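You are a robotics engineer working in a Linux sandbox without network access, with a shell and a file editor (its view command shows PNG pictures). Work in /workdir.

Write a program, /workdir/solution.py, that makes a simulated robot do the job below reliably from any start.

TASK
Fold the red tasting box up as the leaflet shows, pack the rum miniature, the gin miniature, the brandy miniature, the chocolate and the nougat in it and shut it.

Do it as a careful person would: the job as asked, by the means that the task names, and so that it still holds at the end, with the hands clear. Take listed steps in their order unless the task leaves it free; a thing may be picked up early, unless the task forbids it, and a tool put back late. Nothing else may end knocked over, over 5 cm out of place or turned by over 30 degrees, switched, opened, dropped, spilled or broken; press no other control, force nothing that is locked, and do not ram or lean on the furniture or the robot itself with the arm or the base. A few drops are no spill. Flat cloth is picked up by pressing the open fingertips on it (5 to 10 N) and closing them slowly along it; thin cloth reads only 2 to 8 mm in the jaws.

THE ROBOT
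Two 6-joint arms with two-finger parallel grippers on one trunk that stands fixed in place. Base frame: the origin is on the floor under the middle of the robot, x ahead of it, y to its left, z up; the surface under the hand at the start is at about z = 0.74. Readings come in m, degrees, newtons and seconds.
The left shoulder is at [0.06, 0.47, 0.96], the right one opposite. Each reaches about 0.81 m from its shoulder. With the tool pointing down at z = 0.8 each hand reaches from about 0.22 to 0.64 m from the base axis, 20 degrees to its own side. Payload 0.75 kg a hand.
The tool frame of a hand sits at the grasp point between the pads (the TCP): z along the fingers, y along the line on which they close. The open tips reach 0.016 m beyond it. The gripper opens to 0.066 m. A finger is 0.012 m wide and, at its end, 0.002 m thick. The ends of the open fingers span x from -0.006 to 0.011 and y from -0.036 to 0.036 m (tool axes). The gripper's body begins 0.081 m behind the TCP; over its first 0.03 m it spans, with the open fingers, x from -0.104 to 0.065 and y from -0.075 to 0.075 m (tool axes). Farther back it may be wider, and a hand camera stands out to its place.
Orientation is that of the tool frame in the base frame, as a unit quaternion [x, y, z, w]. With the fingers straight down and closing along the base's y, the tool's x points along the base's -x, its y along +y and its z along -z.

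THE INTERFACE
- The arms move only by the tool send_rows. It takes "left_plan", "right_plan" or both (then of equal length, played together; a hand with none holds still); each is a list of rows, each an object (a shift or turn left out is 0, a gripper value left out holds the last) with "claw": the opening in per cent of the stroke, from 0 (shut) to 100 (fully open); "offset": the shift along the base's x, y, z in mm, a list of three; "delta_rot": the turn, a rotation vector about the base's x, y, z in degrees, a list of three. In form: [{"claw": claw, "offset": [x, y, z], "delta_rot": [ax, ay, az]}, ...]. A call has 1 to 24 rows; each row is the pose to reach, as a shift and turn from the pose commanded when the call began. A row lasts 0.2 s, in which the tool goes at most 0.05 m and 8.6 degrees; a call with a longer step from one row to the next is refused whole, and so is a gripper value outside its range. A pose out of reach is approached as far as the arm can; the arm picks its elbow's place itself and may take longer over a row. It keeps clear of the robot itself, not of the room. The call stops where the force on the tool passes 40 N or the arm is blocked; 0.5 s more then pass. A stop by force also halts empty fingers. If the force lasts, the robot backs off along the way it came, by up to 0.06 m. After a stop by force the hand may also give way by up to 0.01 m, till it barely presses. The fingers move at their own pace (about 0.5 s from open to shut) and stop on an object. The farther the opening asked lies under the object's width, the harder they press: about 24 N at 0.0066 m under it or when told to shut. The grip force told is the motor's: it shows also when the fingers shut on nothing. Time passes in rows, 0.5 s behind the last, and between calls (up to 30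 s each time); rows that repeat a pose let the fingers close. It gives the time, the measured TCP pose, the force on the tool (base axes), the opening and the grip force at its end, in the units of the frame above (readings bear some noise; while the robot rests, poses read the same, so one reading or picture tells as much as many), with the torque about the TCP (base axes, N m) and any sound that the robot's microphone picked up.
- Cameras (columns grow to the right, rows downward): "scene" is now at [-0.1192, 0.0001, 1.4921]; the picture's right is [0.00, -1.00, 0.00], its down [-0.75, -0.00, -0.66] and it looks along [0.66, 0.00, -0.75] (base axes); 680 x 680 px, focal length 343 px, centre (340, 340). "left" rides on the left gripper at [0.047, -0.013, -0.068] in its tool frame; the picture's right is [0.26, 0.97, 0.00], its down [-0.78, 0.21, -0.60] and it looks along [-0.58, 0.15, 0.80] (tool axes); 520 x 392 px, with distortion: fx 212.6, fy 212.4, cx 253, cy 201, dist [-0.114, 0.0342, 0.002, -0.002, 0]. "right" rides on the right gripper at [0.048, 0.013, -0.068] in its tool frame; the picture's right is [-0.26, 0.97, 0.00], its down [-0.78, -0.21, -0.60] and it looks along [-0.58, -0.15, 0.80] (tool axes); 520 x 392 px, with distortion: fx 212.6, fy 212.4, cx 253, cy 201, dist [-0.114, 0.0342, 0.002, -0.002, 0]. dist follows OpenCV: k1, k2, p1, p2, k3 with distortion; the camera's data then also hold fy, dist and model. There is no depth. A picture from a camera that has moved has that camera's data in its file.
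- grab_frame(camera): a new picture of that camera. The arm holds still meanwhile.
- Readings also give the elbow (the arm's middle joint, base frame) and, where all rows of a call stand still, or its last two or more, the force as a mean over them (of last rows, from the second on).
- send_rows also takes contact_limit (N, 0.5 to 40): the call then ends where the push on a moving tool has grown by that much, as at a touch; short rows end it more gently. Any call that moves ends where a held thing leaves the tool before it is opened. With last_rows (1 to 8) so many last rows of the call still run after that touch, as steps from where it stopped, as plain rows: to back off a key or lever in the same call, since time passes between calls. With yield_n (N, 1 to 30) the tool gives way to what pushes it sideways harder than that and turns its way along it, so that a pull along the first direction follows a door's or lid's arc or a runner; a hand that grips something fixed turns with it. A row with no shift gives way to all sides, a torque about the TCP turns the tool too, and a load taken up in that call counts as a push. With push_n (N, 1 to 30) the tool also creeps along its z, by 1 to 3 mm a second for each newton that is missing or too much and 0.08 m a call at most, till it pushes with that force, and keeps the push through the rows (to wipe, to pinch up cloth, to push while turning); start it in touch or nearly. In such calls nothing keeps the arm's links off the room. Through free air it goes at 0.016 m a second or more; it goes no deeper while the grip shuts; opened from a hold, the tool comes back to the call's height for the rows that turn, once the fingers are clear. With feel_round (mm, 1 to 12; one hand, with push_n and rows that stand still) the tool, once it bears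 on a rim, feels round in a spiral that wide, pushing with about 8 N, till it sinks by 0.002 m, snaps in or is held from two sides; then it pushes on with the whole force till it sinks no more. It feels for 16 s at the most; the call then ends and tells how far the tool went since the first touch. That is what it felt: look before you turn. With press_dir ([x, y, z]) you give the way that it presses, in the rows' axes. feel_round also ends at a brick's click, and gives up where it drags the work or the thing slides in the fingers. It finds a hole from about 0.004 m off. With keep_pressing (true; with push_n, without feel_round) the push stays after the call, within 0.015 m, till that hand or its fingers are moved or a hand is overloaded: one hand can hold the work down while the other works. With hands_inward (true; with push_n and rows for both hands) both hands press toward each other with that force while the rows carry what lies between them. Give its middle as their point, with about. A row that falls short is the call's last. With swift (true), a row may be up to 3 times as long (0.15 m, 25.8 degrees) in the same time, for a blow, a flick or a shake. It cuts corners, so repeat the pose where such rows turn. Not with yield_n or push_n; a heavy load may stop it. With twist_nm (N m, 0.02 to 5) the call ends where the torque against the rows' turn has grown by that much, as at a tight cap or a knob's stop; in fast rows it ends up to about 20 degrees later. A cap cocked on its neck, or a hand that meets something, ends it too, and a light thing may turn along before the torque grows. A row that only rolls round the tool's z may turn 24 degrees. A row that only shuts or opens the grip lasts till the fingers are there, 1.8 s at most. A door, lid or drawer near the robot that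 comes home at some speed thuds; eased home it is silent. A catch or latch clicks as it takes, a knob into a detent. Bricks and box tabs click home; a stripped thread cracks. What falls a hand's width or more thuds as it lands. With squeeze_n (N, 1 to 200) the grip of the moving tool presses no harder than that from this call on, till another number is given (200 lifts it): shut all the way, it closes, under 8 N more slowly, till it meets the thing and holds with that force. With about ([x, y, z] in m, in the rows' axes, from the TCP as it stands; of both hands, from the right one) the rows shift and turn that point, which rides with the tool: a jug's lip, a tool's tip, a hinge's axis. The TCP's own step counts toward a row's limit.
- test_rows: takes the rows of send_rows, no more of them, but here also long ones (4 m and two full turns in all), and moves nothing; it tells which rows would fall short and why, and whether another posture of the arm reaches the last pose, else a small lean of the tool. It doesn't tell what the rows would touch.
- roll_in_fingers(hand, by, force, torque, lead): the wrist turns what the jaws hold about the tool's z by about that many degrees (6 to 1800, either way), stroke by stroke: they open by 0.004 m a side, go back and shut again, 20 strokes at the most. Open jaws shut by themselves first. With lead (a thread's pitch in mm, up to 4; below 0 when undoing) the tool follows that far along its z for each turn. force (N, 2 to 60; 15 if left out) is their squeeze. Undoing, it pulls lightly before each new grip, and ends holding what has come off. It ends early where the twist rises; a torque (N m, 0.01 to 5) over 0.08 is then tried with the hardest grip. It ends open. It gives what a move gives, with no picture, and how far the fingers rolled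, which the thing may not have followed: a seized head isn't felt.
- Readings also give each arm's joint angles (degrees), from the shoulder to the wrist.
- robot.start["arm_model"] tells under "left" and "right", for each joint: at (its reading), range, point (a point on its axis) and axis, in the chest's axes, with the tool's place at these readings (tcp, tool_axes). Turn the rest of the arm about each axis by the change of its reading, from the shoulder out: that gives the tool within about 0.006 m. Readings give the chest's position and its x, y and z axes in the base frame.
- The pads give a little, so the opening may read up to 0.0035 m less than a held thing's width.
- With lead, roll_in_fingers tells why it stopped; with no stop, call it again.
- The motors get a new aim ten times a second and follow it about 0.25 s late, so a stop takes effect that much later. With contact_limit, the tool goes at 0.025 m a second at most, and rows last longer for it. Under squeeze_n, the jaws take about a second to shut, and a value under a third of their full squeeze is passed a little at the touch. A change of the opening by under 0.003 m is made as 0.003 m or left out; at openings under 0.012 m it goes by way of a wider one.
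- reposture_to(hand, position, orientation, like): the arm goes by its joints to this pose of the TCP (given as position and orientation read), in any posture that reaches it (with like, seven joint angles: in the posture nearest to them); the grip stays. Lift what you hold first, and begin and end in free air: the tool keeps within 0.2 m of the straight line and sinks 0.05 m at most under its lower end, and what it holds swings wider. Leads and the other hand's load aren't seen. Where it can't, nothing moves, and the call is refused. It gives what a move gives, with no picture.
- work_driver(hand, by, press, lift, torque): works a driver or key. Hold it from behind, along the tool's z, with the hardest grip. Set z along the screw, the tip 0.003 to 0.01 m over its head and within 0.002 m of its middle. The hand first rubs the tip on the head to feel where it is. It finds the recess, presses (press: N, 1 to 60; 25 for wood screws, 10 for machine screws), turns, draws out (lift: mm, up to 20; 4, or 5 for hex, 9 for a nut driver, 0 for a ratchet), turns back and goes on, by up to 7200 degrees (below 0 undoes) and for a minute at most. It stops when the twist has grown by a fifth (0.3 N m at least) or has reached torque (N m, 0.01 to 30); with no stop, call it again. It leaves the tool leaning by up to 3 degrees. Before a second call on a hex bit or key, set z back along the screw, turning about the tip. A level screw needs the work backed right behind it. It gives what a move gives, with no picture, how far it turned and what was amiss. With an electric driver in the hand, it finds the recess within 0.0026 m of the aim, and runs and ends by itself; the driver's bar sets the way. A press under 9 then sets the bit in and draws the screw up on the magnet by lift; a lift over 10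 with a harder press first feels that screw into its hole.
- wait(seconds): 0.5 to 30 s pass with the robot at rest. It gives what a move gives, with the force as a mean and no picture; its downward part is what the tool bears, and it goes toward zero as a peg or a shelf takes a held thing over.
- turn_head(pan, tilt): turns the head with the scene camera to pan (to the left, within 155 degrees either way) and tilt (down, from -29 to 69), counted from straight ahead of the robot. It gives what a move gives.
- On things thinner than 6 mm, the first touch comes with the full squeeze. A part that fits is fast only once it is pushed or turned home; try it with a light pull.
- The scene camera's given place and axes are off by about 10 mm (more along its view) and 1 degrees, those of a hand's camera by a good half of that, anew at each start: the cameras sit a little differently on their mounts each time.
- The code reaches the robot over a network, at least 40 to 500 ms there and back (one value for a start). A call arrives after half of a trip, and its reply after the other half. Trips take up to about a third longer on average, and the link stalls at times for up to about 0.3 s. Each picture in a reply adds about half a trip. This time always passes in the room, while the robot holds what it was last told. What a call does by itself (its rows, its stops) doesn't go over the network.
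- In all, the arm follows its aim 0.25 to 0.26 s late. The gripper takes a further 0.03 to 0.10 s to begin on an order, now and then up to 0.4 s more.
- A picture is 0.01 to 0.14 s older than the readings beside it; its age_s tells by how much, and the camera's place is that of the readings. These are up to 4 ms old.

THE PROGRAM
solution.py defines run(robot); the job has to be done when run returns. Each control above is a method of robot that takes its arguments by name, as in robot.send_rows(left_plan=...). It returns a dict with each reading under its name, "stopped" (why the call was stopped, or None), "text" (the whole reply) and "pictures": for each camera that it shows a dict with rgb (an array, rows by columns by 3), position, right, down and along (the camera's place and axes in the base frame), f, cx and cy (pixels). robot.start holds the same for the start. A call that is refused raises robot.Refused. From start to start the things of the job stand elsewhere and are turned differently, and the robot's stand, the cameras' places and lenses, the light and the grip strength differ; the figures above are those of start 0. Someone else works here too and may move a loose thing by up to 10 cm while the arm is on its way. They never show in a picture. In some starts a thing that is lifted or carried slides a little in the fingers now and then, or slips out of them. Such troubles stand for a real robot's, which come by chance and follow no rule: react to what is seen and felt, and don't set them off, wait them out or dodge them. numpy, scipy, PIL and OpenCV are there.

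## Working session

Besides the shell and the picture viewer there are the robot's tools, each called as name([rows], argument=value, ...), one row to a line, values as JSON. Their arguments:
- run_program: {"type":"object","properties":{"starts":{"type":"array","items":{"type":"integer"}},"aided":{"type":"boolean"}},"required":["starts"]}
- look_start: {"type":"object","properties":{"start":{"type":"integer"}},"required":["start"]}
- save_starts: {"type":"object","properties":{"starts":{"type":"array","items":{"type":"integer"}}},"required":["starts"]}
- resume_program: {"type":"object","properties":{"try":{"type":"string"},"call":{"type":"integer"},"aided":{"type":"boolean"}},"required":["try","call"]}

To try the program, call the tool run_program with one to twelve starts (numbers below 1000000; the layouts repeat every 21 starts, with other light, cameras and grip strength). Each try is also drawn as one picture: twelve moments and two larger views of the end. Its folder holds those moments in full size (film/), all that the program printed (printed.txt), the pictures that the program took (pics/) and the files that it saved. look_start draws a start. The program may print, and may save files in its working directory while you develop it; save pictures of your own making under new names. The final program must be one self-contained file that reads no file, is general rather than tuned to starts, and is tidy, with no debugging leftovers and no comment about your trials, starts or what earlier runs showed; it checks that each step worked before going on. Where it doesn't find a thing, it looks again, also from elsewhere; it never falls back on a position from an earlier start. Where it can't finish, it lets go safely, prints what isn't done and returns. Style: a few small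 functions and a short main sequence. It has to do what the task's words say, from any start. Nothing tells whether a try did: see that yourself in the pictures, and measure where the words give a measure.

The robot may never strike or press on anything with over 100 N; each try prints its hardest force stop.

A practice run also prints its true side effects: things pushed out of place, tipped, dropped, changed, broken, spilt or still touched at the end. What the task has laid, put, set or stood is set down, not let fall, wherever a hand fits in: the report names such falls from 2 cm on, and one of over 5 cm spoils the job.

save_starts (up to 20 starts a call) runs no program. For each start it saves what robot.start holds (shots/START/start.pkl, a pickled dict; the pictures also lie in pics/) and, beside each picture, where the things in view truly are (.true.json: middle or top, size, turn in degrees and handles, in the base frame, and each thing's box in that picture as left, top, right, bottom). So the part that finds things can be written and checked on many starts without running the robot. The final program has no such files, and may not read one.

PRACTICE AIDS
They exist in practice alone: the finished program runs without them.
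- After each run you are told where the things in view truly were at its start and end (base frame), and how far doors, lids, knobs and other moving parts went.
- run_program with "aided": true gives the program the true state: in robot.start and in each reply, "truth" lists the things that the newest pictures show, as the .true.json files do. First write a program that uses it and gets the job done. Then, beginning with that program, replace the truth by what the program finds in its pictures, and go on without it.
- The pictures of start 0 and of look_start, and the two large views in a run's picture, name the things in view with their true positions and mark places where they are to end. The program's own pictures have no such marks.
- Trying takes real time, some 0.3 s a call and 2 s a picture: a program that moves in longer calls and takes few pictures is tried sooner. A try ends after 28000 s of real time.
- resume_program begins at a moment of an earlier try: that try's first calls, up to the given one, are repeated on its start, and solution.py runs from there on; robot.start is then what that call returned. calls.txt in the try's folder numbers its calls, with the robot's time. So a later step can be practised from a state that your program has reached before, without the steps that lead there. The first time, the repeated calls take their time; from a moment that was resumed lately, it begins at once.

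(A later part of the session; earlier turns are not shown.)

```bash
cd /workdir && cat src/b_see.py
```

```text
# ------------------------------------------------------------------------------------------------ seeing
Picture = namedtuple("Picture", "rgb pose focus centre dist close")


def picture(data, flip):
    """A camera's data in this program's units, mirrored if flip is -1."""
    mirror, (k1, k2, p1, p2) = np.array([1, flip, 1]), data.get("dist", np.zeros(4))[:4]
    rgb = np.float32(data["rgb"][:, ::flip])
    place = 1000 * mirror * data["position"] - TABLE_HEIGHT * UP
    centre = np.array([data["cx"] if flip > 0 else rgb.shape[1] - data["cx"], data["cy"]]) - 0.5
    return Picture(rgb, (place, frame(mirror * data["along"], y=mirror * data["down"])),
                   np.array([data["f"], data.get("fy", data["f"])]), centre, (k1, k2, p1, flip * p2), "dist" in data)


def project(pic, points):
    """Pixels of points given in the camera's frame; NaN outside its cone."""
    x, y = points[:, :2].T / np.where(points[:, 2] > 5, points[:, 2], np.nan)
    k1, k2, p1, p2 = pic.dist
    r2 = x * x + y * y
    gain = np.where(r2 < 4, 1 + k1 * r2 + k2 * r2 * r2, np.nan)
    return np.column_stack([x * gain + 2 * p1 * x * y + p2 * (r2 + 2 * x * x),
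                            y * gain + p1 * (r2 + 2 * y * y) + 2 * p2 * x * y]) * pic.focus + pic.centre


def sample(image, pixels, fill=np.nan):
    at = np.nan_to_num(pixels, nan=-9)
    return map_coordinates(image, [at[..., 1], at[..., 0]], order=1, cval=fill, output=np.float32)


def find_edges(field, at, normal, reach, least):
    """Along each normal, how far off the field falls most steeply (NaN where it doesn't)."""
    steps = np.arange(-reach - 1.5, reach + 1.6, 0.5)
    profile = sample(field, at[:, None] + normal[:, None] * steps[:, None])
    fall, steps = np.nan_to_num(profile[:, :-4] - profile[:, 4:], nan=-999), steps[3:-3]
    before, here, after = fall[:, :-2], fall[:, 1:-1], fall[:, 2:]
    peak = (here >= np.maximum(before, after)) & (np.minimum(before, after) > -999) & (here > least)
    best = np.arange(len(at)), (peak * here * np.exp(-0.5 * (steps / reach) ** 2)).argmax(1)
    fine = 0.25 * (before - after)[best] / np.minimum((before - 2 * here + after)[best], -1e-6)
    return np.where(peak[best], steps[best[1]] + fine, np.nan)


def edge_pixels(pic, points, tangents):
    """The pixels of edge points given in the camera's frame, and the edges' normals there."""
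    at = project(pic, points)
    along = project(pic, points + 0.1 * tangents) - at
    return at, along[:, ::-1] * [-1, 1] / np.linalg.norm(along, axis=1)[:, None]


def fit_edges(pic, model, measure, x, mean, cov, reaches):
    """Robustly updates an estimate (mean, cov), from a guess x on, so that a model's edges lie on those of a picture.

    model(x) gives edge points and tangents in the camera's frame; measure(x, pixels, normals, reach) tells how far
    along its normal each edge really lies."""
    prior, probes = np.linalg.inv(cov), np.diag(np.sqrt(np.diag(cov)) * 1e-3)
    for reach in reaches:
        at, normal = edge_pixels(pic, *model(x))
        offset = measure(x, at, normal, reach)
        ok = np.isfinite(offset)
        slopes = np.nan_to_num([((project(pic, model(x + e)[0][ok]) - at[ok]) * normal[ok]).sum(1) / e.sum() for e in probes])
        step = np.zeros(len(x))
        for scale in reach * np.array([0.6, 0.4, 0.25, 0.25]):
            weighted = slopes * (1 + ((offset[ok] - step @ slopes) / scale) ** 2) ** -2 / (2 * scale) ** 2
            info = prior + weighted @ slopes.T
            step = np.linalg.solve(info, weighted @ offset[ok] + prior @ (mean - x))
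        x = x + step
    return x, np.linalg.inv(info)


def find_mount(pic, nominal, opening):
    """Where a hand's camera really sits in the tool frame, from the outlines of the open fingers."""
    points, tangents = [], []
    for s in (1, -1):
        for a, b, n in (((14.28, 15.09, -14.5), (8.11, 2.37, 15.5), 20), ((8.11, 0, 15.5), (-1.57, 0, 15.55), 4),
                        ((-1.57, 0, 15.55), (-19.57, 4.95, -34.5), 25)):
            a, b = ((end + Y * opening / 2) * [1, s, 1] for end in (a, b))
            points += [a + (b - a) * (i + 0.8) / (n + 0.6) for i in range(n)]
            tangents += [s * unit(b - a)] * n
    points, tangents, darkness = np.array(points), np.array(tangents), -60 * np.log(pic.rgb.max(2) + 30)

    def model(x):
        place, axes = nudged(nominal, x)
        return (points - place) @ axes, tangents @ axes

    def contrast(x):
        at, normal = edge_pixels(pic, *model(x))
        return np.nansum(np.clip(sample(darkness, at - 5 * normal) - sample(darkness, at + 5 * normal), 0, 25))

    rough = max((np.r_[shift, 0, 0, 0] for shift in product(np.arange(-20, 21, 2.5), repeat=3)), key=contrast)
    error, _ = fit_edges(pic, model, lambda x, at, normal, reach: find_edges(darkness, at, normal, reach, 9), rough,
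                         np.zeros(6), np.diag(np.square([5, 5, 6, 0.3, 0.3, 0.3])), (9, 7, 5, 3, 2))
    return nudged(nominal, error)


def redness(rgb, grain):
    """How red each pixel is; NaN on and beside black parts over grain pixels wide, which hide what lies behind."""
    red = rgb @ np.float32([1, -1.5, 0.5])
    exposure = np.percentile(np.r_[0, rgb[red > 0.4 * rgb[..., 0] + 20, 0]], 75)
    black = np.uint8((rgb.max(2) < max(85, 0.55 * exposure)) & (red < 0.25 * rgb[..., 0] + 4))
    kernel = np.ones((grain, grain))
    return np.where(cv2.dilate(cv2.morphologyEx(black, cv2.MORPH_OPEN, kernel), kernel), np.nan, red)


def box_edges(box, eye, face=1):
    """Points and tangents along the rims of the panels' faces toward a camera (face -1: away), in its frame."""
    points, tangents = [], []
    for name, (origin, axes) in panel_poses(box).items():
        toward = np.sign((eye[0] - origin) @ axes[:, 2])
        points.append((RIMS[name][0] + face * toward * BOARD / 2 * UP) @ axes.T + origin)
        tangents.append(toward * RIMS[name][1] @ axes.T)
    return (np.vstack(points) - eye[0]) @ eye[1], np.vstack(tangents) @ eye[1]


def visible_edges(pic, box, eye, at, normal):
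    """Which rim points show as an end of the red: those on the silhouette, and unhidden ones beside a cut face."""
    mask = np.zeros(pic.rgb.shape[:2], np.uint8)
    for rim in np.split(at, np.cumsum([len(r[0]) for r in RIMS.values()])[:-1]):
        rim = rim[np.isfinite(rim[:, 0])]
        if len(rim) > 2:
            cv2.fillPoly(mask, [np.int32(np.round(16 * rim))], 1, shift=4)
    on_outline = sample(cv2.morphologyEx(mask, cv2.MORPH_CLOSE, np.ones((3, 3))), at + 2.5 * normal, 1) < 0.5
    band = ((project(pic, box_edges(box, eye, -1)[0]) - at) * normal).sum(1)
    by_cut = np.concatenate([r[2] for r in RIMS.values()]) & (band > 2.5)
    rays = box_edges(box, eye)[0] @ eye[1].T
    for name, (origin, axes) in panel_poses(box).items():
        start, local = (eye[0] - origin) @ axes, rays @ axes
        share = -start[2] / (local[:, 2] + 1e-9)
        by_cut &= ~((0 < share) & (share < 0.97) & within(PANELS[name].outline, start + share[:, None] * local))
    return on_outline | by_cut


def fit_box(views, mean, cov, reaches):
    """Updates an estimate from the box's edges in views of one camera; also tells for each the share of edges that fit.

    A view is a picture and its camera's pose as a function of the estimate, which begins with the box's state."""
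    n, lens = len(BOX_STATE), views[0][0]
    fields = [redness(pic.rgb, 7 if pic.close else 3) for pic, _ in views]

    def model(x):
        return np.hstack([box_edges(x[:n], eye(x)) for _, eye in views])

    def measure(x, at, normal, reach):
        parts = zip(views, fields, np.split(at, len(views)), np.split(normal, len(views)))
        return np.hstack([np.where(visible_edges(pic, x[:n], eye(x), *edges), find_edges(field, *edges, reach, 18), np.nan)
                          for (pic, eye), field, *edges in parts])

    x, cov = fit_edges(lens, model, measure, mean, mean, cov, reaches)
    offsets = measure(x, *edge_pixels(lens, *model(x)), 12).reshape(len(views), -1)
    return x, cov, (np.abs(offsets) < 3).sum(1) / (np.isfinite(offsets).sum(1) + 1)


class Plan:
    """A picture redrawn as if seen from straight above, on the level of the point middle."""

    def __init__(self, pic, middle, half, cell):
        self.eye, self.cell, self.corner = pic.pose[0], cell, middle - half * (X + Y)
        n = 2 * int(half / cell) + 1
        self.points = self.corner + cell * np.moveaxis(np.mgrid[:n, :n, :1], 0, -1)[:, :, 0]
        at = project(pic, (self.points.reshape(-1, 3) - self.eye) @ pic.pose[1]).reshape(n, n, 2)
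        self.rgb = np.dstack([sample(pic.rgb[..., k], at, 0) for k in range(3)])

    def draw(self, solids):
        """The cells that convex solids cover, as the camera sees them."""
        mask = np.zeros(self.rgb.shape[:2], np.float32)
        for corners in solids:
            rays = corners - self.eye
            cells = (self.eye + rays * (self.corner[2] - self.eye[2]) / np.minimum(rays[:, 2:], -1) - self.corner) / self.cell
            cv2.fillConvexPoly(mask, cv2.convexHull(np.int32(16 * cells[:, 1::-1])), 1, shift=4)
        return mask

    def match(self, evidence, stencils, slack):
        """The score, index and shift of the stencil that fits the evidence best within slack of where it is drawn."""
        k = int(slack / self.cell)
        scores = np.array([cv2.matchTemplate(evidence, s[k:-k, k:-k], cv2.TM_CCORR) for s in stencils])
        index, *cell = np.unravel_index(scores.argmax(), scores.shape)
        return scores.max(), index, self.cell * (np.array(cell) - k)

    def red(self):
        """1 where the box's red shows, -1 where it doesn't, 0 where that can't be told."""
        share = redness(self.rgb, 3) / (self.rgb[..., 0] + 1)
        return np.float32(np.nan_to_num(np.clip(8 * (share - 0.4), -1, 1)))


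def box_solids(box):
    return [PANELS[name].outline @ axes.T + origin for name, (origin, axes) in panel_poses(box).items()]


def match_box(pic, box, slack, yaws):
    """The box's state with the place and yaw at which it covers the red best, and the share that red bears out."""
    plan = Plan(pic, np.r_[box[:2], 0], 340 + slack, 4)
    states = [np.r_[box[:2], box[2] + yaw, box[3:]] for yaw in yaws]
    stencils = [plan.draw(box_solids(state)) for state in states]
    score, index, shift = plan.match(plan.red(), stencils, slack)
    return np.r_[box[:2] + shift, states[index][2:]], score / stencils[index].sum()


def match_hinge(pics, box, name, doubt):
    """The angle of a hinge at which the box covers the red in some pictures best."""
    index, angles = BOX_STATE.index(name), np.arange(0, 120, 3)
    origin, axes = panel_poses(box)[name]
    scores = -20 * np.square((angles - box[index]) / doubt)
    for pic in pics:
        plan = Plan(pic, (origin + axes @ PANELS[name].crease) * (X + Y), 200, 2)
        red = plan.red()
        scores += [(plan.draw(box_solids(np.r_[box[:index], a, box[index + 1:]])) * red).sum() for a in angles]
    return angles[scores.argmax()]


# Logarithms of each colour's red, green and blue over the table's.
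COLOURS = {"table": (-0.15, -0.15, -0.15), "red": (0.13, -0.75, -0.83), "amber": (-0.2, -0.8, -1.38), "gold": (0.05, -0.15, -0.75),
           "blue": (-0.84, -0.4, -0.08), "green": (-0.93, -0.6, -1.14), "black": (-1.17, -1.25, -1.37),
           "white": (0.55, 0.55, 0.52), "cream": (0.37, 0.3, 0.1)}


def table_colour(pic):
    rgb = Plan(pic, 430 * X, 400, 6).rgb[45:90].reshape(-1, 3)
    return np.median(rgb[rgb.min(1) > np.maximum(0.72 * rgb.max(1), 70)], axis=0)


def colour_shares(rgb, table, names):
    """How much each pixel belongs to each of the named colours."""
    r, g, b = np.moveaxis(np.log((rgb[:, :, None] + 1) / np.minimum(table * np.exp(list(COLOURS.values())), 256)), 3, 0)
    gaps = ((r - g) / 0.12) ** 2 + ((b - g) / 0.12) ** 2 + (g / 0.25) ** 2
    weights = np.exp(0.5 * (gaps.min(2, keepdims=True) - gaps))
    shares = weights / weights.sum(2, keepdims=True) * rgb.any(2, keepdims=True)
    return np.float32(shares[..., [list(COLOURS).index(name) for name in names]])


def edge_directions(image, faint):
    """The cosine and sine of twice each edge's direction, fading out for steps under faint."""
    down, right = (np.atleast_3d(cv2.Sobel(image, -1, *order)) / 4 for order in ((0, 1), (1, 0)))
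    parts = np.dstack([(down * down - right * right).sum(2), 2 * (down * right).sum(2)])
    return parts / ((down * down + right * right).sum(2, keepdims=True) + faint ** 2)


def item_stencil(plan, item, spot):
    """Weights that reward each part's colour within that part, punish it in a band around it, and reward its outline."""
    origin, axes = lying(*spot)
    parts = [plan.draw([solid @ axes.T + origin]) for solid in item.solids]
    outline = edge_directions(cv2.GaussianBlur(np.dstack(parts), (0, 0), 0.7), 0.5)
    bands = [cv2.dilate(part, np.ones((2 * int(7 / plan.cell) + 1,) * 2)) - part for part in parts]
    parts[0] = np.maximum(parts[0] - sum(parts[1:]), 0)
    weights = np.float32([0.6, 0.25, 0.15] if len(parts) > 1 else [1])
    areas = np.dstack([part / (part.sum() + 1) - band / (band.sum() + 1) for part, band in zip(parts, bands)]) * weights
    return np.dstack([areas, outline / (np.linalg.norm(outline, axis=2).sum() + 1)])


def match_item(pic, table, item, spot, slack, yaws, cell, jaws=None):
    """Where near spot = (x, y, yaw, z) an item lies, and how well it shows there.

    With jaws = (pose, opening) the picture is a close one: edges count too, and black only between the fingers."""
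    plan = Plan(pic, np.array([*spot[:2], spot[3] + 15]), slack + 75, cell)
    colours = colour_shares(plan.rgb, table, item.colours)
    edges = edge_directions(np.log(plan.rgb + 15), 0.25) * cv2.erode(np.float32(plan.rgb.any(2)), np.ones((5, 5)))[..., None]
    if jaws and "black" in item.colours:
        (place, axes), opening = jaws
        colours[np.abs((plan.points - place) @ axes[:, 1]) > opening / 2] = 0
    stencils = [item_stencil(plan, item, spot + [0, 0, yaw, 0]) for yaw in yaws]
    score, index, shift = plan.match(np.dstack([colours, edges * (2 if jaws else 0)]), stencils, slack)
    return spot + [*shift, yaws[index], 0], score


def table_only(pic, table):
    """A picture in which all that lies beyond the table's edges is as black as the robot."""
    r, g, b = np.moveaxis(np.log((cv2.blur(pic.rgb, (3, 3)) + 1) / table), 2, 0)
    top = np.uint8((np.hypot(r - g, b - g) < 0.08) & (np.abs(g) < 0.4) | (r - g > 0.6))
    _, labels = cv2.connectedComponents(cv2.morphologyEx(top, cv2.MORPH_OPEN, np.ones((5, 5))))
    areas = np.r_[0, np.bincount(labels.ravel())[1:]]
    mask = cv2.fillConvexPoly(np.zeros_like(top), cv2.convexHull(cv2.findNonZero(np.uint8(areas[labels] >= areas.max() / 6))), 1)
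    return pic._replace(rgb=np.where(mask[..., None], pic.rgb, 0.28 * table))


def search_item(pic, item):
    """An item's best place on the table, and how sure that is (1 is enough); black is less sure, for the robot is black."""
    table = table_colour(pic)
    pic, found = table_only(pic, table), []
    for y in (-460, 0, 460):
        spot, _ = match_item(pic, table, item, np.array([460.0, y, 0, 0]), 260, range(0, 360, 15), 3)
        found.append(match_item(pic, table, item, spot, 15, range(0, 360, 5), 1.5))
    spot, score = max(found, key=lambda match: match[1])
    return spot, score / (0.62 if "black" in item.colours else 0.35)
```

```bash
cd /workdir && cat src/c_rig.py
```

```text
# ------------------------------------------------------------------------------------------------ moving
# An aim: a true tool pose (in the box's frame unless on_box is false), an opening, and the load the tool is to exert.
Aim = namedtuple("Aim", "place axes opening load on_box", defaults=(None, np.zeros(6), True))
JOINT_FRICTION = np.array([0.2, 0.75, 0.4, 0.08, 0.08, 0.28])
# An arm's errors are its joints' offsets, its shoulder's shift and its camera's tilt: how large, and how much a move adds.
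ARM_DOUBT = [1.2, 0.5, 0.6, 3.5, 2.2, 3, 7, 5, 2, 0.3, 0.3]
ARM_DRIFT = [0.03] * 3 + [0.12] * 3 + [0.5, 0.5, 0.3, 0, 0]
GRIPPER_BODY = np.array([(x, y, -81) for x in (-104, -20, 65) for y in (-75, 0, 75)] + [(65, -30, -55), (65, 30, -55)])
BASE_PLATE_EDGE, BASE_PLATE_TOP, TABLE_EDGE = 190, 93, 295


def tip_aim(point, axes, opening=0.0, finger=0, force=(0, 0, 0), twist=(0, 0, 0)):
    """The aim that puts a fingertip (finger 1 or -1; 0 is midway between them) at a point, pushing with a force."""
    lever = axes @ (TIP + Y * finger * opening / 2)
    return Aim(point - lever, axes, opening, np.r_[force, np.cross(lever, force) + twist])


def placed(aim, pose):
    """An aim given in a thing's frame, in the room."""
    origin, axes = pose
    return Aim(origin + axes @ aim.place, axes @ aim.axes, aim.opening, (aim.load.reshape(2, 3) @ axes.T).ravel(), False)


def shifted(aim, by):
    return aim._replace(place=aim.place + by, load=np.zeros(6))


def opened(aim, opening, rows=3):
    """Rows that stay at an aim while the fingers move."""
    return [aim._replace(opening=opening)] * rows


def in_short_steps(start, rows):
    steps, (place, axes) = [], start
    for to, to_axes, opening in rows:
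        spin = rotvec(to_axes @ axes.T)
        n = int(max(np.linalg.norm(to - place) / 47, np.linalg.norm(spin) / 8.2)) + 1
        steps += [(place + t * (to - place), turn(t * spin) @ axes, opening) for t in np.arange(1, n + 1) / n]
        place, axes = to, to_axes
    return steps


class Arm:
    """One arm: its readings, and moves of its true tool pose that allow for its errors, droop and friction."""

    def __init__(self, rig, name, part):
        self.rig, self.name, self.part = rig, name, part
        self.side = rig.flip * (1 if name == "left" else -1)
        self.read(rig.robot.start)
        self.take_stock(1)
        self.sent, self.reset = (self.sent[0], frame(-UP, x=-X)), False
        self.aim, self.lead, self.seen_at = Aim(*self.told, self.width, on_box=False), np.zeros(6), self.q
        pic = picture(rig.robot.start["pictures"][name], rig.flip)
        self.nominal = (pic.pose[0] - self.told[0]) @ self.told[1], self.told[1].T @ pic.pose[1]
        self.mount, self.table = find_mount(pic, self.nominal, self.width), table_colour(pic)

    def read(self, reply):
        mirror = np.array([1, self.rig.flip, 1])
        self.told = (1000 * mirror * reply[self.name + "_position"] - TABLE_HEIGHT * UP,
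                     Rotation.from_quat(reply[self.name + "_orientation"]).as_matrix() * np.outer(mirror, mirror))
        self.q = self.exact_angles(self.told, np.delete(reply[self.name + "_joint angles"], 2), 0.3)
        self.width, self.grip = 1000 * reply[self.name + "_grip_width"], reply[self.name + "_grasp_force"]

    def take_stock(self, sag):
        """Guesses the commanded pose, which the robot has changed, from the readings and a share of the droop."""
        self.sent, self.reset = chain(self.side, self.q - sag * droop(self.side, self.q))[2], True

    def exact_angles(self, pose, rough, within_degrees):
        q = joints(self.side, *pose, rough)
        return rough if q is None or np.abs(q - rough).max() > within_degrees else q

    def true_pose(self, q, x):
        place, axes = chain(self.side, q + x[self.part][:6])[2]
        return place + x[self.part][6:9], axes

    def here(self):
        return Aim(*self.true_pose(self.q, self.rig.x), self.aim.opening, on_box=False)

    def motor_angles(self, aim, like):
        error = self.rig.x[self.part]
        q = joints(self.side, aim.place - error[6:9], aim.axes, like + error[:6])
        if q is None:
            raise Failed(f"the {self.name} arm is too short")
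        return q - error[:6]

    def room(self, *path):
        """Roughly how many mm a path keeps from the joints' ends and the robot's base plate."""
        aims = [self.rig.in_room(aim) for aim in path]
        try:
            angles = np.unwrap([self.motor_angles(aim, WRIST_UP) for aim in aims], period=360, axis=0)
        except Failed:
            return -200
        margins = []
        for aim, q in zip(aims, angles):
            q = q + wind_up(self.side, q, aim.load) - droop(self.side, q)
            body = aim.place + GRIPPER_BODY @ aim.axes.T
            plate = np.maximum(body[:, 0] - BASE_PLATE_EDGE, body[:, 2] - BASE_PLATE_TOP).min() - 12
            margins.append(min(plate, 3 * np.minimum(q - LIMITS[:, 0], LIMITS[:, 1] - q).min()) - 0.02 * abs(q[5]))
        return min(margins)

    def rows(self, path, step, swing):
        """Poses to command so that the true tool follows a path."""
        rows, q = [], self.motor_angles(self.aim, self.q)
        for aim in map(self.rig.in_room, path):
            last, aim = self.aim, aim._replace(opening=self.aim.opening) if aim.opening is None else aim
            spin = rotvec(aim.axes @ last.axes.T)
            n = int(max(np.linalg.norm(aim.place - last.place) / step, np.linalg.norm(spin) / swing,
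                        np.linalg.norm((aim.load - last.load)[:3]) / 5)) + 1
            for t in np.arange(1, n + 1) / n:
                place, opening, load = ((1 - t) * last[k] + t * aim[k] for k in (0, 2, 3))
                before, q = q, self.motor_angles(Aim(place, turn(t * spin) @ last.axes), q)
                self.lead = np.clip(self.lead + 10 * (q - before), -JOINT_FRICTION, JOINT_FRICTION)
                self.ordered = q + wind_up(self.side, q, load) - droop(self.side, q) + self.lead
                rows.append((*chain(self.side, self.ordered)[2], opening))
            self.aim = aim
        return rows

    def message(self, rows):
        flip = self.rig.flip
        return [{"offset": ((place - self.sent[0]) * [1, flip, 1]).tolist(),
                 "delta_rot": (rotvec(axes @ self.sent[1].T) * [flip, 1, flip]).tolist(),
                 "claw": float(np.clip(100 * opening / OPEN, 0, 100))} for place, axes, opening in rows]

    def work(self, *path, **options):
        """Follows a path on which the hand may touch something."""
        self.rig.move({self: path}, **options)

    def go(self, *path, **options):
        """Follows a path through free air, and learns from where the arm comes to rest."""
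        before = self.q
        if self.rig.move({self: path}, **options):
            gain = 1 if self.reset else np.where(np.abs(self.q - before) > 0.15, 0.5, 0.2)
            self.sent, self.reset = chain(self.side, self.ordered - gain * self.miss())[2], False

    def miss(self):
        return self.motor_angles(self.aim, self.q) - self.q

    def gap(self):
        return np.linalg.norm(self.here().place - self.aim.place)

    def check_arrival(self, within_mm):
        if self.gap() > within_mm:
            self.aim = self.here()
            raise Halted(f"the {self.name} hand doesn't get to its place")

    def settle(self, aim, within_mm=1.5):
        for _ in range(5):
            self.go(aim, step=6, swing=2)
            if self.gap() < within_mm:
                return
            self.lead = np.clip(self.lead + 3 * self.miss(), -JOINT_FRICTION, JOINT_FRICTION)
        self.check_arrival(8)

    def reachable(self, aim):
        """An aim drawn toward the shoulder as far as the arm needs."""
        inward = 5 * unit((shoulder(self.side) - aim.place) * (X + Y))
        while np.linalg.norm(aim.place - 200 * aim.axes[:, 2] - shoulder(self.side)) > 585:
            aim = shifted(aim, inward)
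        return aim

    def travel(self, aim, height=110, **options):
        """Goes to an aim, crossing with the TCP at a height or over it and the wrist turning within its range."""
        aim = self.rig.in_room(aim)
        if np.linalg.norm((aim.place - self.aim.place)[:2]) < 30 and np.linalg.norm(rotvec(aim.axes @ self.aim.axes.T)) < 50:
            return self.go(aim, **options)
        start, end = (self.reachable(shifted(a, UP * max(0, height - a.place[2]))) for a in (self.aim, aim))
        first, last = self.motor_angles(start, self.q), self.motor_angles(end, WRIST_UP)
        way = [self.reachable(end._replace(place=(1 - t) * start.place + t * end.place,
                                           axes=self.true_pose((1 - t) * first + t * last, self.rig.x)[1]))
               for t in (0.25, 0.5, 0.75, 1)]
        self.go(start, *way, aim, **options)

    def let_go(self, opening=OPEN, rise=60):
        """Eases off, opens the fingers and rises."""
        here = shifted(self.here(), 2 * UP)
        dip = max(0, opening - self.width) / 2 * abs(here.axes[2, 1])
        self.work(here, *opened(shifted(here, dip * UP), opening), step=4)
        self.work(self.reachable(shifted(self.aim, rise * UP)), step=15, squeeze_n=200)

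    def step_aside(self, height=110):
        home = np.array([330, 420 * self.side, 260])
        if np.linalg.norm(self.aim.place - home) > 1:
            self.travel(Aim(home, frame(-UP, x=-X), OPEN, on_box=False), height)

    def eye(self, pic):
        """The true pose of this hand's camera for a picture, as a function of the estimate."""
        axes = pic.pose[1] @ self.nominal[1].T
        q = self.exact_angles((pic.pose[0] - axes @ self.nominal[0], axes), self.q, 2)

        def pose(x):
            place, axes = self.true_pose(q, x)
            axes = axes @ turn([*x[self.part][9:], 0])
            return place + axes @ self.mount[0], axes @ self.mount[1]
        return pose


class Rig:
    """The robot, with a running estimate x of the box's state and of the arms' and the scene camera's errors."""

    def __init__(self, robot):
        n = len(BOX_STATE)
        self.robot, self.clicks, self.spots, self.unsure = robot, 0, {}, {}
        self.flip, box = find_blank(robot)
        self.start_over(box)
        self.arms = Arm(self, "left", slice(n, n + 11)), Arm(self, "right", slice(n + 11, n + 22))
        self.left, self.right = self.arms[::self.flip]

    def start_over(self, box):
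        self.x = np.r_[box, np.zeros(28)]
        self.cov = np.diag(np.square(np.r_[30, 30, 4, [0.1] * len(box[3:]), ARM_DOUBT, ARM_DOUBT, [15] * 3, [1.3] * 3]))

    @property
    def box(self):
        return self.x[:len(BOX_STATE)]

    def angle(self, hinge):
        return self.x[BOX_STATE.index(hinge)]

    def in_room(self, aim):
        return placed(aim, lying(*self.box[:3])) if aim.on_box else aim

    def call(self, control, **arguments):
        reply = getattr(self.robot, control)(**arguments)
        self.clicks += "".join(re.findall("heard:.*", reply["text"])).count("click")
        for arm in self.arms if "left_position" in reply else ():
            arm.read(reply)
        return reply

    def wait(self, seconds):
        self.call("wait", seconds=seconds)

    def move(self, paths, step=30, swing=6, **options):
        """Plays each arm's path; false if a pose was out of reach. Goes on where card only slid through the fingers."""
        plans, reached, slips = {arm: arm.rows(path, step, swing) for arm, path in paths.items()}, True, 0
        while any(plans.values()):
            plans = {arm: in_short_steps(arm.sent, rows) for arm, rows in plans.items()}
            n = max(map(len, plans.values()))
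            plans = {arm: rows + rows[-1:] * (n - len(rows)) for arm, rows in plans.items()}
            reply = self.call("send_rows", **{arm.name + "_plan": arm.message(rows[:24]) for arm, rows in plans.items()}, **options)
            if reply["stopped"]:
                done, slips = int(re.search(r"\d+|$", reply["stopped"])[0] or 1) - 1, slips + 1
                plans = {arm: plans[arm][done:] if arm in plans else [(*arm.sent, arm.aim.opening)] for arm in self.arms}
                for arm in self.arms:
                    arm.take_stock(0.8)
                if "held thing" not in reply["stopped"] or slips > 6:
                    for arm in self.arms:
                        arm.aim = arm.here()._replace(opening=plans[arm][0][2])
                    raise Halted(reply["stopped"])
                continue
            for arm, rows in plans.items():
                arm.sent = rows[:24][-1][:2]
                if f"{arm.name} hand out of reach" in reply["text"] or "push_n" in options:
                    arm.take_stock(0 if "push_n" in options else 0.5)
                    reached = False
            plans = {arm: rows[24:] for arm, rows in plans.items()}
        for arm in () if reached else paths:
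            arm.check_arrival(25)
        return reached

    def look(self, arm=None):
        """A picture from a hand's camera or the scene camera, and that camera's pose as a function of the estimate."""
        camera = arm.name if arm else "scene"
        pic = picture(self.call("grab_frame", camera=camera)["pictures"][camera], self.flip)
        eye = arm.eye(pic) if arm else lambda x: nudged(pic.pose, x[-6:])
        return pic._replace(pose=eye(self.x)), eye

    def forget(self, name, value, doubt):
        i = BOX_STATE.index(name)
        self.cov[i], self.cov[:, i] = 0, 0
        self.x[i], self.cov[i, i] = value, doubt ** 2

    def expect(self, angles, doubt):
        """Notes the angles that some hinges should now have; a large doubt has the next look search for them."""
        for name, angle in angles.items():
            self.forget(name, angle, min(doubt, 6))
            if doubt > 6:
                self.unsure[name] = doubt

    def fit(self, views, reaches, arm=None):
        if arm:
            moved, arm.seen_at = min(1, np.abs(arm.q - arm.seen_at).max() / 15 + 0.1), arm.q
            self.cov[arm.part, arm.part] += moved * np.diag(np.square(ARM_DRIFT))
        self.x, self.cov, shares = fit_box(views, self.x, self.cov, reaches)
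        return shares

    def follow(self, arm=None, slack=120):
        """Finds the box anew with the scene camera and, if an arm is given, with its camera too."""
        views = [self.look(), *([self.look(arm)] if arm else [])]
        box, share = match_box(views[0][0], self.box, slack, np.arange(-slack // 4, slack // 4 + 1, 1.5))
        if share < 0.15 and slack > 40:
            raise Failed("the box is out of sight")
        for name, value, doubt in zip(BOX_STATE, box if share > 0.15 else self.box, slack / np.array([2.5, 2.5, 12])):
            self.forget(name, value, doubt)
        self.fit(views[:1], (5, 3, 2))
        while self.unsure:
            name, doubt = self.unsure.popitem()
            self.forget(name, match_hinge([pic for pic, _ in views], self.box, name, doubt), 6)
        if arm:
            self.fit(views[1:], (12, 7, 4, 2.5, 2), arm)


def find_blank(robot):
    """Whether to mirror (-1) or not (1), and the flat blank's state."""
    data, middle = robot.start["pictures"]["scene"], np.r_[400, np.zeros(len(BOX_STATE) - 1)]
    for pan in (0, 25, -25, 0):
        box, share = match_box(picture(data, 1), middle, 300, range(0, 360, 4))
        if share > 0.5:
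            flip = 1 if cosd(box[2]) > 0 else -1
            box[1:3] = flip * box[1], wrapped(box[2] if flip > 0 else 180 - box[2])
            return flip, box
        robot.turn_head(pan=pan, tilt=55)
        data = robot.grab_frame(camera="scene")["pictures"]["scene"]
    raise Failed("the flat box isn't to be seen")


def clear_view(rig, but=None, height=110):
    for arm in rig.arms:
        if arm is not but:
            arm.step_aside(height)


def look_round(rig, arm):
    """Fits the estimate to a hand's views from several sides; tells how well each of them then fits."""
    out, views = arm.side * Y, []
    for x, y, z, axes in ((400, 200, 220, frame(-UP, x=out)), (330, 110, 150, frame(-UP, x=-X)),
                          (380, 120, 120, frame(leaning(-out, 35), x=-X)), (450, 140, 120, frame(-UP, x=X + out)),
                          (370, 80, 130, frame(leaning(-X, 25), x=out)), (370, 60, 110, frame(-UP, x=-out - X / 2))):
        arm.travel(Aim(x * X + y * out + z * UP, axes, OPEN, on_box=False))
        views.append(rig.look(arm))
    arm.step_aside()
    rig.follow()
    return rig.fit(views, (60, 45, 30, 22, 14, 8, 5, 3, 3), arm)


def calibrate(rig):
    """Learns the arms' and cameras' errors by looking at the flat blank from several sides."""
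    clear_view(rig)
    for _ in range(3):
        rig.start_over(rig.box)
        if all(min(look_round(rig, arm)) > 0.6 for arm in rig.arms):
            return
    raise Failed("the hands' views of the blank don't agree")
```

```bash
cd /workdir && cat src/d_fold.py
```

```text
# ------------------------------------------------------------------------------------------------ folding
Crease = namedtuple("Crease", "at out facing width")
GRIP_REACH = 20


def drag_path(rig, arm, along, move):
    """The room that a shut hand has to press on the box and drag it, and its path; the fingers trail if they can."""
    poses = [lying(*rig.box[:3] + t * move) for t in np.linspace(0, 1, 9)]

    def option(across, lean):
        points = [origin + axes @ [across, along, BOARD] for origin, axes in poses]
        force = 8 * (points[-1] - points[0]) / (np.linalg.norm(points[-1] - points[0]) + 3) - 13 * UP
        hand = frame(leaning(-X, lean), x=arm.side * Y)
        aims = [tip_aim(point, axes @ hand, force=force)._replace(on_box=False) for point, (_, axes) in zip(points, poses)]
        room = min(arm.room(*aims), points[0][0] - TABLE_EDGE)
        return min(room, 12) + 0.2 * lean - 0.01 * abs(across), room, aims

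    return max((option(across, lean) for across in (0, -30, 30, -62, 62) for lean in (0, 20)), key=lambda o: o[0])[1:]


def drag_paths(rig, move):
    """Paths that drag the box by a move, or by half of it, for the hands that have room: far apart, so as to turn it too."""
    spans = [(215, -150), (150, -150)] if rig.angle("inner") < 5 else []
    spans.append((255, 5) if 20 < rig.angle("front") < 80 else (215, -35))
    ways = max(({arm: drag_path(rig, arm, along, share * move) for arm, along in zip((rig.left, rig.right), span)}
                for share in (1, 0.5) for span in spans), key=lambda ways: sum(min(room, 5) for room, _ in ways.values()))
    return {arm: path for arm, (room, path) in ways.items() if room >= min(0, max(room for room, _ in ways.values()))}


def bring(rig, x, y, mm=12, degrees=4):
    """Slides the box under the fingertips to a place, square to the robot."""
    for tries in range(8):
        if near(rig.box, (x, y, 0), mm, degrees):
            return
        before, mm = rig.box[:3].copy(), min(mm, 14)
        paths = drag_paths(rig, (1.05 + 0.15 * tries) * ([x, y, 0] - before))
        for arm in rig.arms:
            arm.travel(shifted(paths[arm][0], 65 * UP)) if arm in paths else arm.step_aside()
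        rig.follow()
        if near(rig.box, before, 8, 4):
            with suppress(Halted):
                rig.move({arm: [shifted(path[0], 4 * UP), shifted(path[0], 3 * UP), path[0]] for arm, path in paths.items()})
                rig.move({arm: path + path[-1:] * 2 for arm, path in paths.items()}, step=12, push_n=11, press_dir=[0, 0, -1])
            rig.move({arm: [shifted(arm.here(), 3 * UP), shifted(arm.here(), 65 * UP)] for arm in paths}, step=15)
            rig.follow(slack=200)
    raise Failed("the box won't slide to its place")


def straddle(crease, inset, tilt, opening, rise=0.0, press=0.0, shove=0.0, twist=0.0):
    """The hand across a crease: one fingertip on the board inset from it, the hand's body tilted inward."""
    axes = frame(leaning(crease.out, tilt), x=crease.facing)
    return tip_aim(crease.at - inset * crease.out + UP * (BOARD / 2 + rise + 2.4 * sind(tilt)), axes, opening,
                   -np.sign(axes[:, 1] @ crease.out), -press * UP - shove * crease.out, twist * np.cross(crease.out, UP))


def pinch(crease, angle, press, twist=0.0):
    """The shut hand over the edge of a panel that stands at angle, pressing its crease down."""
    along = crease.out * cosd(angle) + UP * sind(angle)
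    return tip_aim(crease.at + GRIP_REACH * along, frame(-along, x=crease.facing), force=-press * UP,
                   twist=np.cross(twist * crease.out + GRIP_REACH * press * along, UP))


def crease_of(arm, name, along):
    """The crease of a panel that lies flat, at a point along it, with the hand turned the easier way round."""
    _, at, out, outline = PANELS[name]
    run, width = np.abs(np.cross(out, UP)), ((outline - at) @ out).max()
    return max((Crease(at + along * run + BOARD / 2 * UP, out, s * run, width) for s in (1, -1)),
               key=lambda crease: arm.room(*[straddle(crease, 0, tilt, OPEN) for tilt in (0, 25, 48)]))


def prise(rig, arm, crease, angle):
    """Pins the board beside a crease with one fingertip and levers the panel's edge up with the other."""
    opening, tilt = 9 + crease.width * cosd(angle), -3 if angle < 6 else 0
    wide = min(OPEN, opening + 10 * (angle > 6))
    arm.go(straddle(crease, 5, 0, wide, 25))
    arm.settle(straddle(crease, 5, tilt / 2, wide, 4))
    down = straddle(crease, 5, tilt, opening, press=20, shove=2)
    down = down._replace(load=down.load * [1, 1, 1, 0.6, 0.6, 0.6])
    arm.work(down, down, *opened(down, 0), squeeze_n=13)
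    for tilt in (14, 28, 42):
        arm.work(*opened(straddle(crease, 0, tilt, arm.width, press=21, shove=5, twist=250), 0, 1), swing=2.5)
        if arm.grip < 4 or arm.width < 8:
            return
    rig.wait(3)


def astride(arm, crease, angle):
    """Lowers the open fingers on either side of a raised panel."""
    reach = crease.width * cosd(angle)
    opening, inset = min(OPEN, 16 + abs(reach)), 6 + max(0, -reach) - 12 * max(0, cosd(angle))
    arm.go(straddle(crease, inset, 0, opening, 55))
    arm.settle(straddle(crease, inset, 0, opening, GRIP_REACH * sind(angle) - 1.5), 1.2)


def overbend(rig, arm, crease, angle, seconds, peak):
    """Takes a raised panel by its faces and holds it bent far over, so that it springs back to nearly upright."""
    astride(arm, crease, angle)
    arm.work(*opened(arm.aim, 0), squeeze_n=200)
    arm.work(pinch(crease, 90, 4, 100), *[pinch(crease, a, 7, 200) for a in (105, 120, peak)], swing=4)
    rig.wait(seconds)
    arm.work(pinch(crease, 115, 4), pinch(crease, 92, 2))


def fold_up(rig, arm, name, along, station, enough, seconds, peak=137):
    """Raises a flat panel, with the box at a station, till it stays at least at the angle enough."""
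    for _ in range(12):
        if rig.angle(name) > enough:
            return
        bring(rig, *station, 5)
        clear_view(rig, arm)
        crease = crease_of(arm, name, along)
        hover = straddle(crease, 5, 0, 50, 58)
        if np.linalg.norm(rig.in_room(hover).place - arm.aim.place) > 30:
            arm.travel(hover)
            rig.follow(arm)
        if not near(rig.box, (*station[:2], 0), station[2] + 5, 7):
            continue
        bending = rig.angle(name) > 27
        with suppress(Halted):
            overbend(rig, arm, crease, rig.angle(name), seconds, peak) if bending else prise(rig, arm, crease, rig.angle(name))
        arm.let_go(40 if bending else OPEN, 45)
        arm.travel(hover)
        rig.expect({name: peak - 57 if bending else 22}, 25)
        rig.follow(arm)
    raise Failed(f"the {name} won't stay up")


def hold_down(arm, point, axes, opening, newtons):
    press = tip_aim(np.array(point, float), axes, opening, force=-newtons * UP)
    arm.travel(shifted(press, 80 * UP))
    arm.go(shifted(press, 4 * UP))
    arm.work(press)


def fold_sides(rig):
    fold_up(rig, rig.right, "near side", -20, (430, -118, 15), 72, 15)
    fold_up(rig, rig.right, "far side", -30, (335, -100, 25), 72, 15)


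def on_ear(side, end, flip, angle, opening, rise=0.0, off=0.0):
    """The hand over the top edge of an ear that has swung in by angle."""
    along = np.array([-side * sind(angle), end * cosd(angle), 0])
    return tip_aim([side * (101.5 + off), end * 73.5, 32 + rise] + 35 * along, frame(-UP, x=flip * along), opening)


def fold_ear(rig, arm, side, end, start):
    """Grips an ear that stands at about start and swings it in, well past square; false if it wasn't held throughout."""
    flip = max((1, -1), key=lambda f: arm.room(*[on_ear(side, end, f, a, 0) for a in range(0, 151, 15)]))
    arm.travel(on_ear(side, end, flip, start, 34, 45, 5))
    rig.follow(arm)
    try:
        arm.settle(on_ear(side, end, flip, start, 34, 24, 5), 2)
        arm.work(on_ear(side, end, flip, start, 34, 0, 5), step=8)
        arm.work(*opened(arm.aim, 0), squeeze_n=20)
        held = arm.width > 1
        if held:
            arm.work(*[on_ear(side, end, flip, a, 0) for a in np.linspace(start + 10, 150, 8)], swing=7)
            rig.wait(5)
            held = arm.width > 1
            arm.work(*[on_ear(side, end, flip, a, 0) for a in (130, 110, 90)], swing=7)
    except Halted:
        held = False
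    arm.let_go(30, 55)
    return held


def fold_ears(rig):
    bring(rig, 364, 4)
    for arm, holder, end, word, along in ((rig.right, rig.left, -1, "front", 200), (rig.left, rig.right, 1, "back", -150)):
        arm.step_aside()
        hold_down(holder, (10, along, BOARD), frame(-UP, x=holder.side * Y), OPEN, 12)
        for side, tag in ((1, "far"), (-1, "near")):
            name = f"{tag} {word} ear"
            if rig.angle(name) < 60 and not any(fold_ear(rig, arm, side, end, start) for start in (0, 0, 45, 75, 20)):
                raise Failed(f"the {name} won't fold")
            rig.expect({name: 86}, 5)
        holder.let_go()
    clear_view(rig)
    rig.follow()


def at_front(x, u, z, lean, opening, finger, force=(0, 0)):
    """A fingertip u inside the front crease and z over it; finger 1 is the one toward the lid."""
    return tip_aim(np.array([x, u - 76.5, z + BOARD / 2]), frame(leaning(Y, lean), x=-X), opening, finger, (0, *force))


def fork(upper, lower, force):
    """The two fingertips at two points (u, z) about the front wall."""
    gap = np.subtract(upper, lower)
    return at_front(60, *upper, np.degrees(np.arctan2(gap[1], gap[0])), np.hypot(*gap), 1, force)


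def raise_front(rig, arm):
    """Lifts the front wall by the bent inner wall, far enough for a finger to get under it."""
    flat, start = crease_of(arm, "inner", 0), rig.angle("front")

    def ridge(angle):
        return flat._replace(at=flat.at + 54.5 * ((1 - cosd(angle)) * Y + sind(angle) * UP))

    arm.travel(straddle(ridge(start), 0, 0, 44, 55), 135)
    astride(arm, ridge(start), start + rig.angle("inner"))
    arm.work(*opened(pinch(ridge(start), 90, 0), 0), step=4, squeeze_n=200)
    arm.work(*[pinch(ridge(a), 100, -7 * cosd(a)) for a in np.linspace(start, 68, 6)], step=6)
    rig.wait(3)
    arm.work(pinch(ridge(38), 95, 0), step=6)
    arm.let_go(30, 45)


def roll_over(arm, holder):
    """Pushes the front wall nearly upright with one finger and rolls the inner wall over the ears with the other."""
    arm.travel(at_front(60, -115, 50, 60, 42, -1), 135)
    arm.go(at_front(60, -100, 16, 60, 42, -1), at_front(60, -80, 15, 60, 42, -1), step=20)
    arm.work(*[at_front(60, u, z, lean, 42, -1, force) for u, z, lean, force in (
        (-52, 15, 60, (1, 0)), (-36, 21, 62, (3, 0)), (-26, 28, 64, (4, 1)), (-17, 33, 65, (5, 1)))], step=6)
    for upper, lower, force in (((14, 66), (-12, 34), (4, -3)), ((28, 54), (-10, 33), (2, -7)), ((28, 38), (-9, 28), (-2, -7))):
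        arm.work(fork(upper, lower, force), step=6)
    holder.let_go(0, 100)
    holder.go(shifted(holder.aim, 100 * Y))
    holder.travel(shifted(on_ridge(rise=45), [-20, 190, 0]))


def on_ridge(newtons=0, rise=0):
    return tip_aim(np.array([-72, -72, 54 + rise]), frame(leaning(X - 0.2 * Y, 11), x=Y), force=newtons * (0.06 * Y - UP))


def pinch_wall(arm):
    """Closes the fingers on the rolled wall, turning with the inner wall so that they don't have to slide on it."""
    arm.work(fork((29, 25), (-5, 12), (0, -4)), step=4)
    for upper in ((24, 22), (20, 18), (15, 14), (10, 12)):
        arm.work(*opened(fork(upper, (-3, 12), (0, -9)), 0, 4), step=2, swing=2, squeeze_n=200)
    arm.work(*opened(fork((10, 12), (-3, 12), (0, -3)), 0, 6), squeeze_n=5)


def press_tabs(rig, arm, presser, newtons):
    """Presses on the pinched wall's ridge while the fingers stroke it down, and then with both hands."""
    presser.go(shifted(on_ridge(rise=35), [-20, 50, 0]))
    rig.expect({"front": 90, "rim": 55, "inner": 122, **{name: 89 for name in BOX_STATE if name.endswith(("side", "ear"))}}, 2)
    rig.follow(presser, 20)
    presser.settle(on_ridge(rise=20), 2)
    presser.settle(on_ridge(rise=7))
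    presser.work(*[on_ridge(newtons * share) for share in (0.2, 0.4, 0.55, 0.7, 0.8, 0.9, 0.95, 1, 1, 1)])
    rig.wait(4)
    arm.work(at_front(60, 3.5, 7, 0, 0, 0, (0, -12)), step=2, squeeze_n=7)
    arm.work(*opened(at_front(60, 4, 14, 0, 0, 0), 26), squeeze_n=200)
    arm.work(at_front(60, 4, 62, 0, 26, 0), *opened(at_front(60, 4, 62, 0, 0, 0), 3))
    arm.settle(at_front(60, 4, 58, 0, 3, 0))
    arm.work(*[at_front(60, 4, 50, 0, 3, 0, (0, -f)) for f in (5, 12, 18, 20)], step=4)
    rig.wait(3)


def latch(rig, arm, holder, newtons):
    """Raises the front wall, rolls the inner wall over and presses it home; true if its tabs clicked."""
    clicks = rig.clicks
    with suppress(Failed):
        hold_down(holder, (0, 15, BOARD), frame(leaning(-Y, 30), x=-Y), 40, 13)
        rig.follow(slack=40)
        if rig.angle("front") < 28:
            raise_front(rig, arm)
        roll_over(arm, holder)
        pinch_wall(arm)
        press_tabs(rig, arm, holder, newtons)
    arm.let_go(OPEN, 20)
    holder.let_go(0, 70)
    holder.work(shifted(holder.aim, 150 * Y))
    arm.let_go()
    return rig.clicks > clicks


def fold_front(rig):
    arm, holder = rig.right, rig.left
    if rig.angle("front") < 10:
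        fold_up(rig, arm, "inner", 0, (360, 4, 18), 45, 8, 128)
    above = straddle(crease_of(arm, "inner", 0), 0, 0, OPEN, 110)
    for newtons in (26, 29, 31, 31):
        bring(rig, 368, 15)
        arm.travel(above, 135)
        if latch(rig, arm, holder, newtons):
            clear_view(rig, height=150)
            rig.expect({"front": 90, "rim": 88, "inner": 92}, 2)
            return rig.follow()
        holder.step_aside(150)
        arm.travel(above, 135)
        rig.expect({"near side": 83, "far side": 83}, 5)
        rig.expect({"inner": 78, "rim": 30, "front": 50}, 25)
        rig.follow(arm)
    raise Failed("the inner wall's tabs won't click into their slots")


def crease_wings_and_flap(rig):
    for name, along, station in (("far wing", 10, (360, 15, 30)), ("flap", 0, (365, 10, 35)), ("near wing", 10, (442, 15, 16))):
        fold_up(rig, rig.left, name, along, station, 70, 8)


def lid_point(back, lid, r, off=0.0, x=0.0):
    """A point r from the lid's crease and off outside its middle plane, the lid's direction and its outward normal."""
    wall, along, outward = (Y * cosd(a) + UP * sind(a) for a in (back, back + lid, back + lid - 90))
    return [x, 76.5, BOARD / 2] + 47.5 * wall + r * along + off * outward, along, outward


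def on_wing(flip, back, opening, rise=0.0, pull=0.0, lid=0.0):
    """The fingers on the near wing's faces, which pivots in them as the back wall rises."""
    point, along, outward = lid_point(back, lid, 105, 0, -97.3)
    up, slant = -outward * sind(81) - X * cosd(81), 90 - 0.67 * back - lid
    behind = cosd(slant) * along + sind(slant) * up
    return tip_aim(point + 25 * up + rise * behind, frame(-behind, y=flip * np.cross(along, up)), opening, force=pull * along)


def lift_lid(rig, hold):
    """Lifts the lid by its near wing, taut so that the back wall's crease takes the whole bend; a bent lid is laid flat first."""
    arm, holder, back, lid = rig.left, rig.right, rig.angle("back"), rig.angle("lid")
    flip = max((1, -1), key=lambda f: arm.room(*[on_wing(f, a, 0) for a in (0, 45, 90)]))
    arm.travel(on_wing(flip, back, 30, 50, lid=lid), 110 + 2.5 * back)
    hold_down(holder, hold, frame(leaning(Y, 20), x=Y), 40, 12)
    rig.follow(arm, 40)
    with suppress(Halted):
        arm.settle(on_wing(flip, back, 30, lid=lid), 2)
        arm.work(*opened(arm.aim, 0, 5), squeeze_n=16)
        if back > 10:
            arm.work(*[on_wing(flip, t * back, 0, lid=t * lid) for t in (0.8, 0.6, 0.4, 0.2, 0)], step=15)
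            rig.wait(20)
        arm.work(*[on_wing(flip, a, 0, pull=3) for a in range(0, 91, 10)], on_wing(flip, 90, 0, pull=3, lid=3), step=15)
        rig.wait(5)
        arm.work(*[on_wing(flip, a, 0) for a in (80, 70, 60, 50)], step=15)
    loose = opened(arm.aim, 25)
    arm.work(*loose, arm.reachable(shifted(loose[0], -50 * arm.aim.axes[:, 2])), step=15, squeeze_n=200)
    arm.step_aside(230)
    holder.let_go(40)
    holder.step_aside()
    rig.expect({"lid": 0.2 * lid + 1}, 2 + 0.2 * lid)
    rig.expect({"back": 42}, 25)
    rig.follow()


def raise_back(rig):
    bring(rig, 385, 15)
    for _ in range(3):
        lift_lid(rig, (20, 10, BOARD))
        if rig.angle("back") > 30:
            return
    raise Failed("the back wall won't stay up")
```

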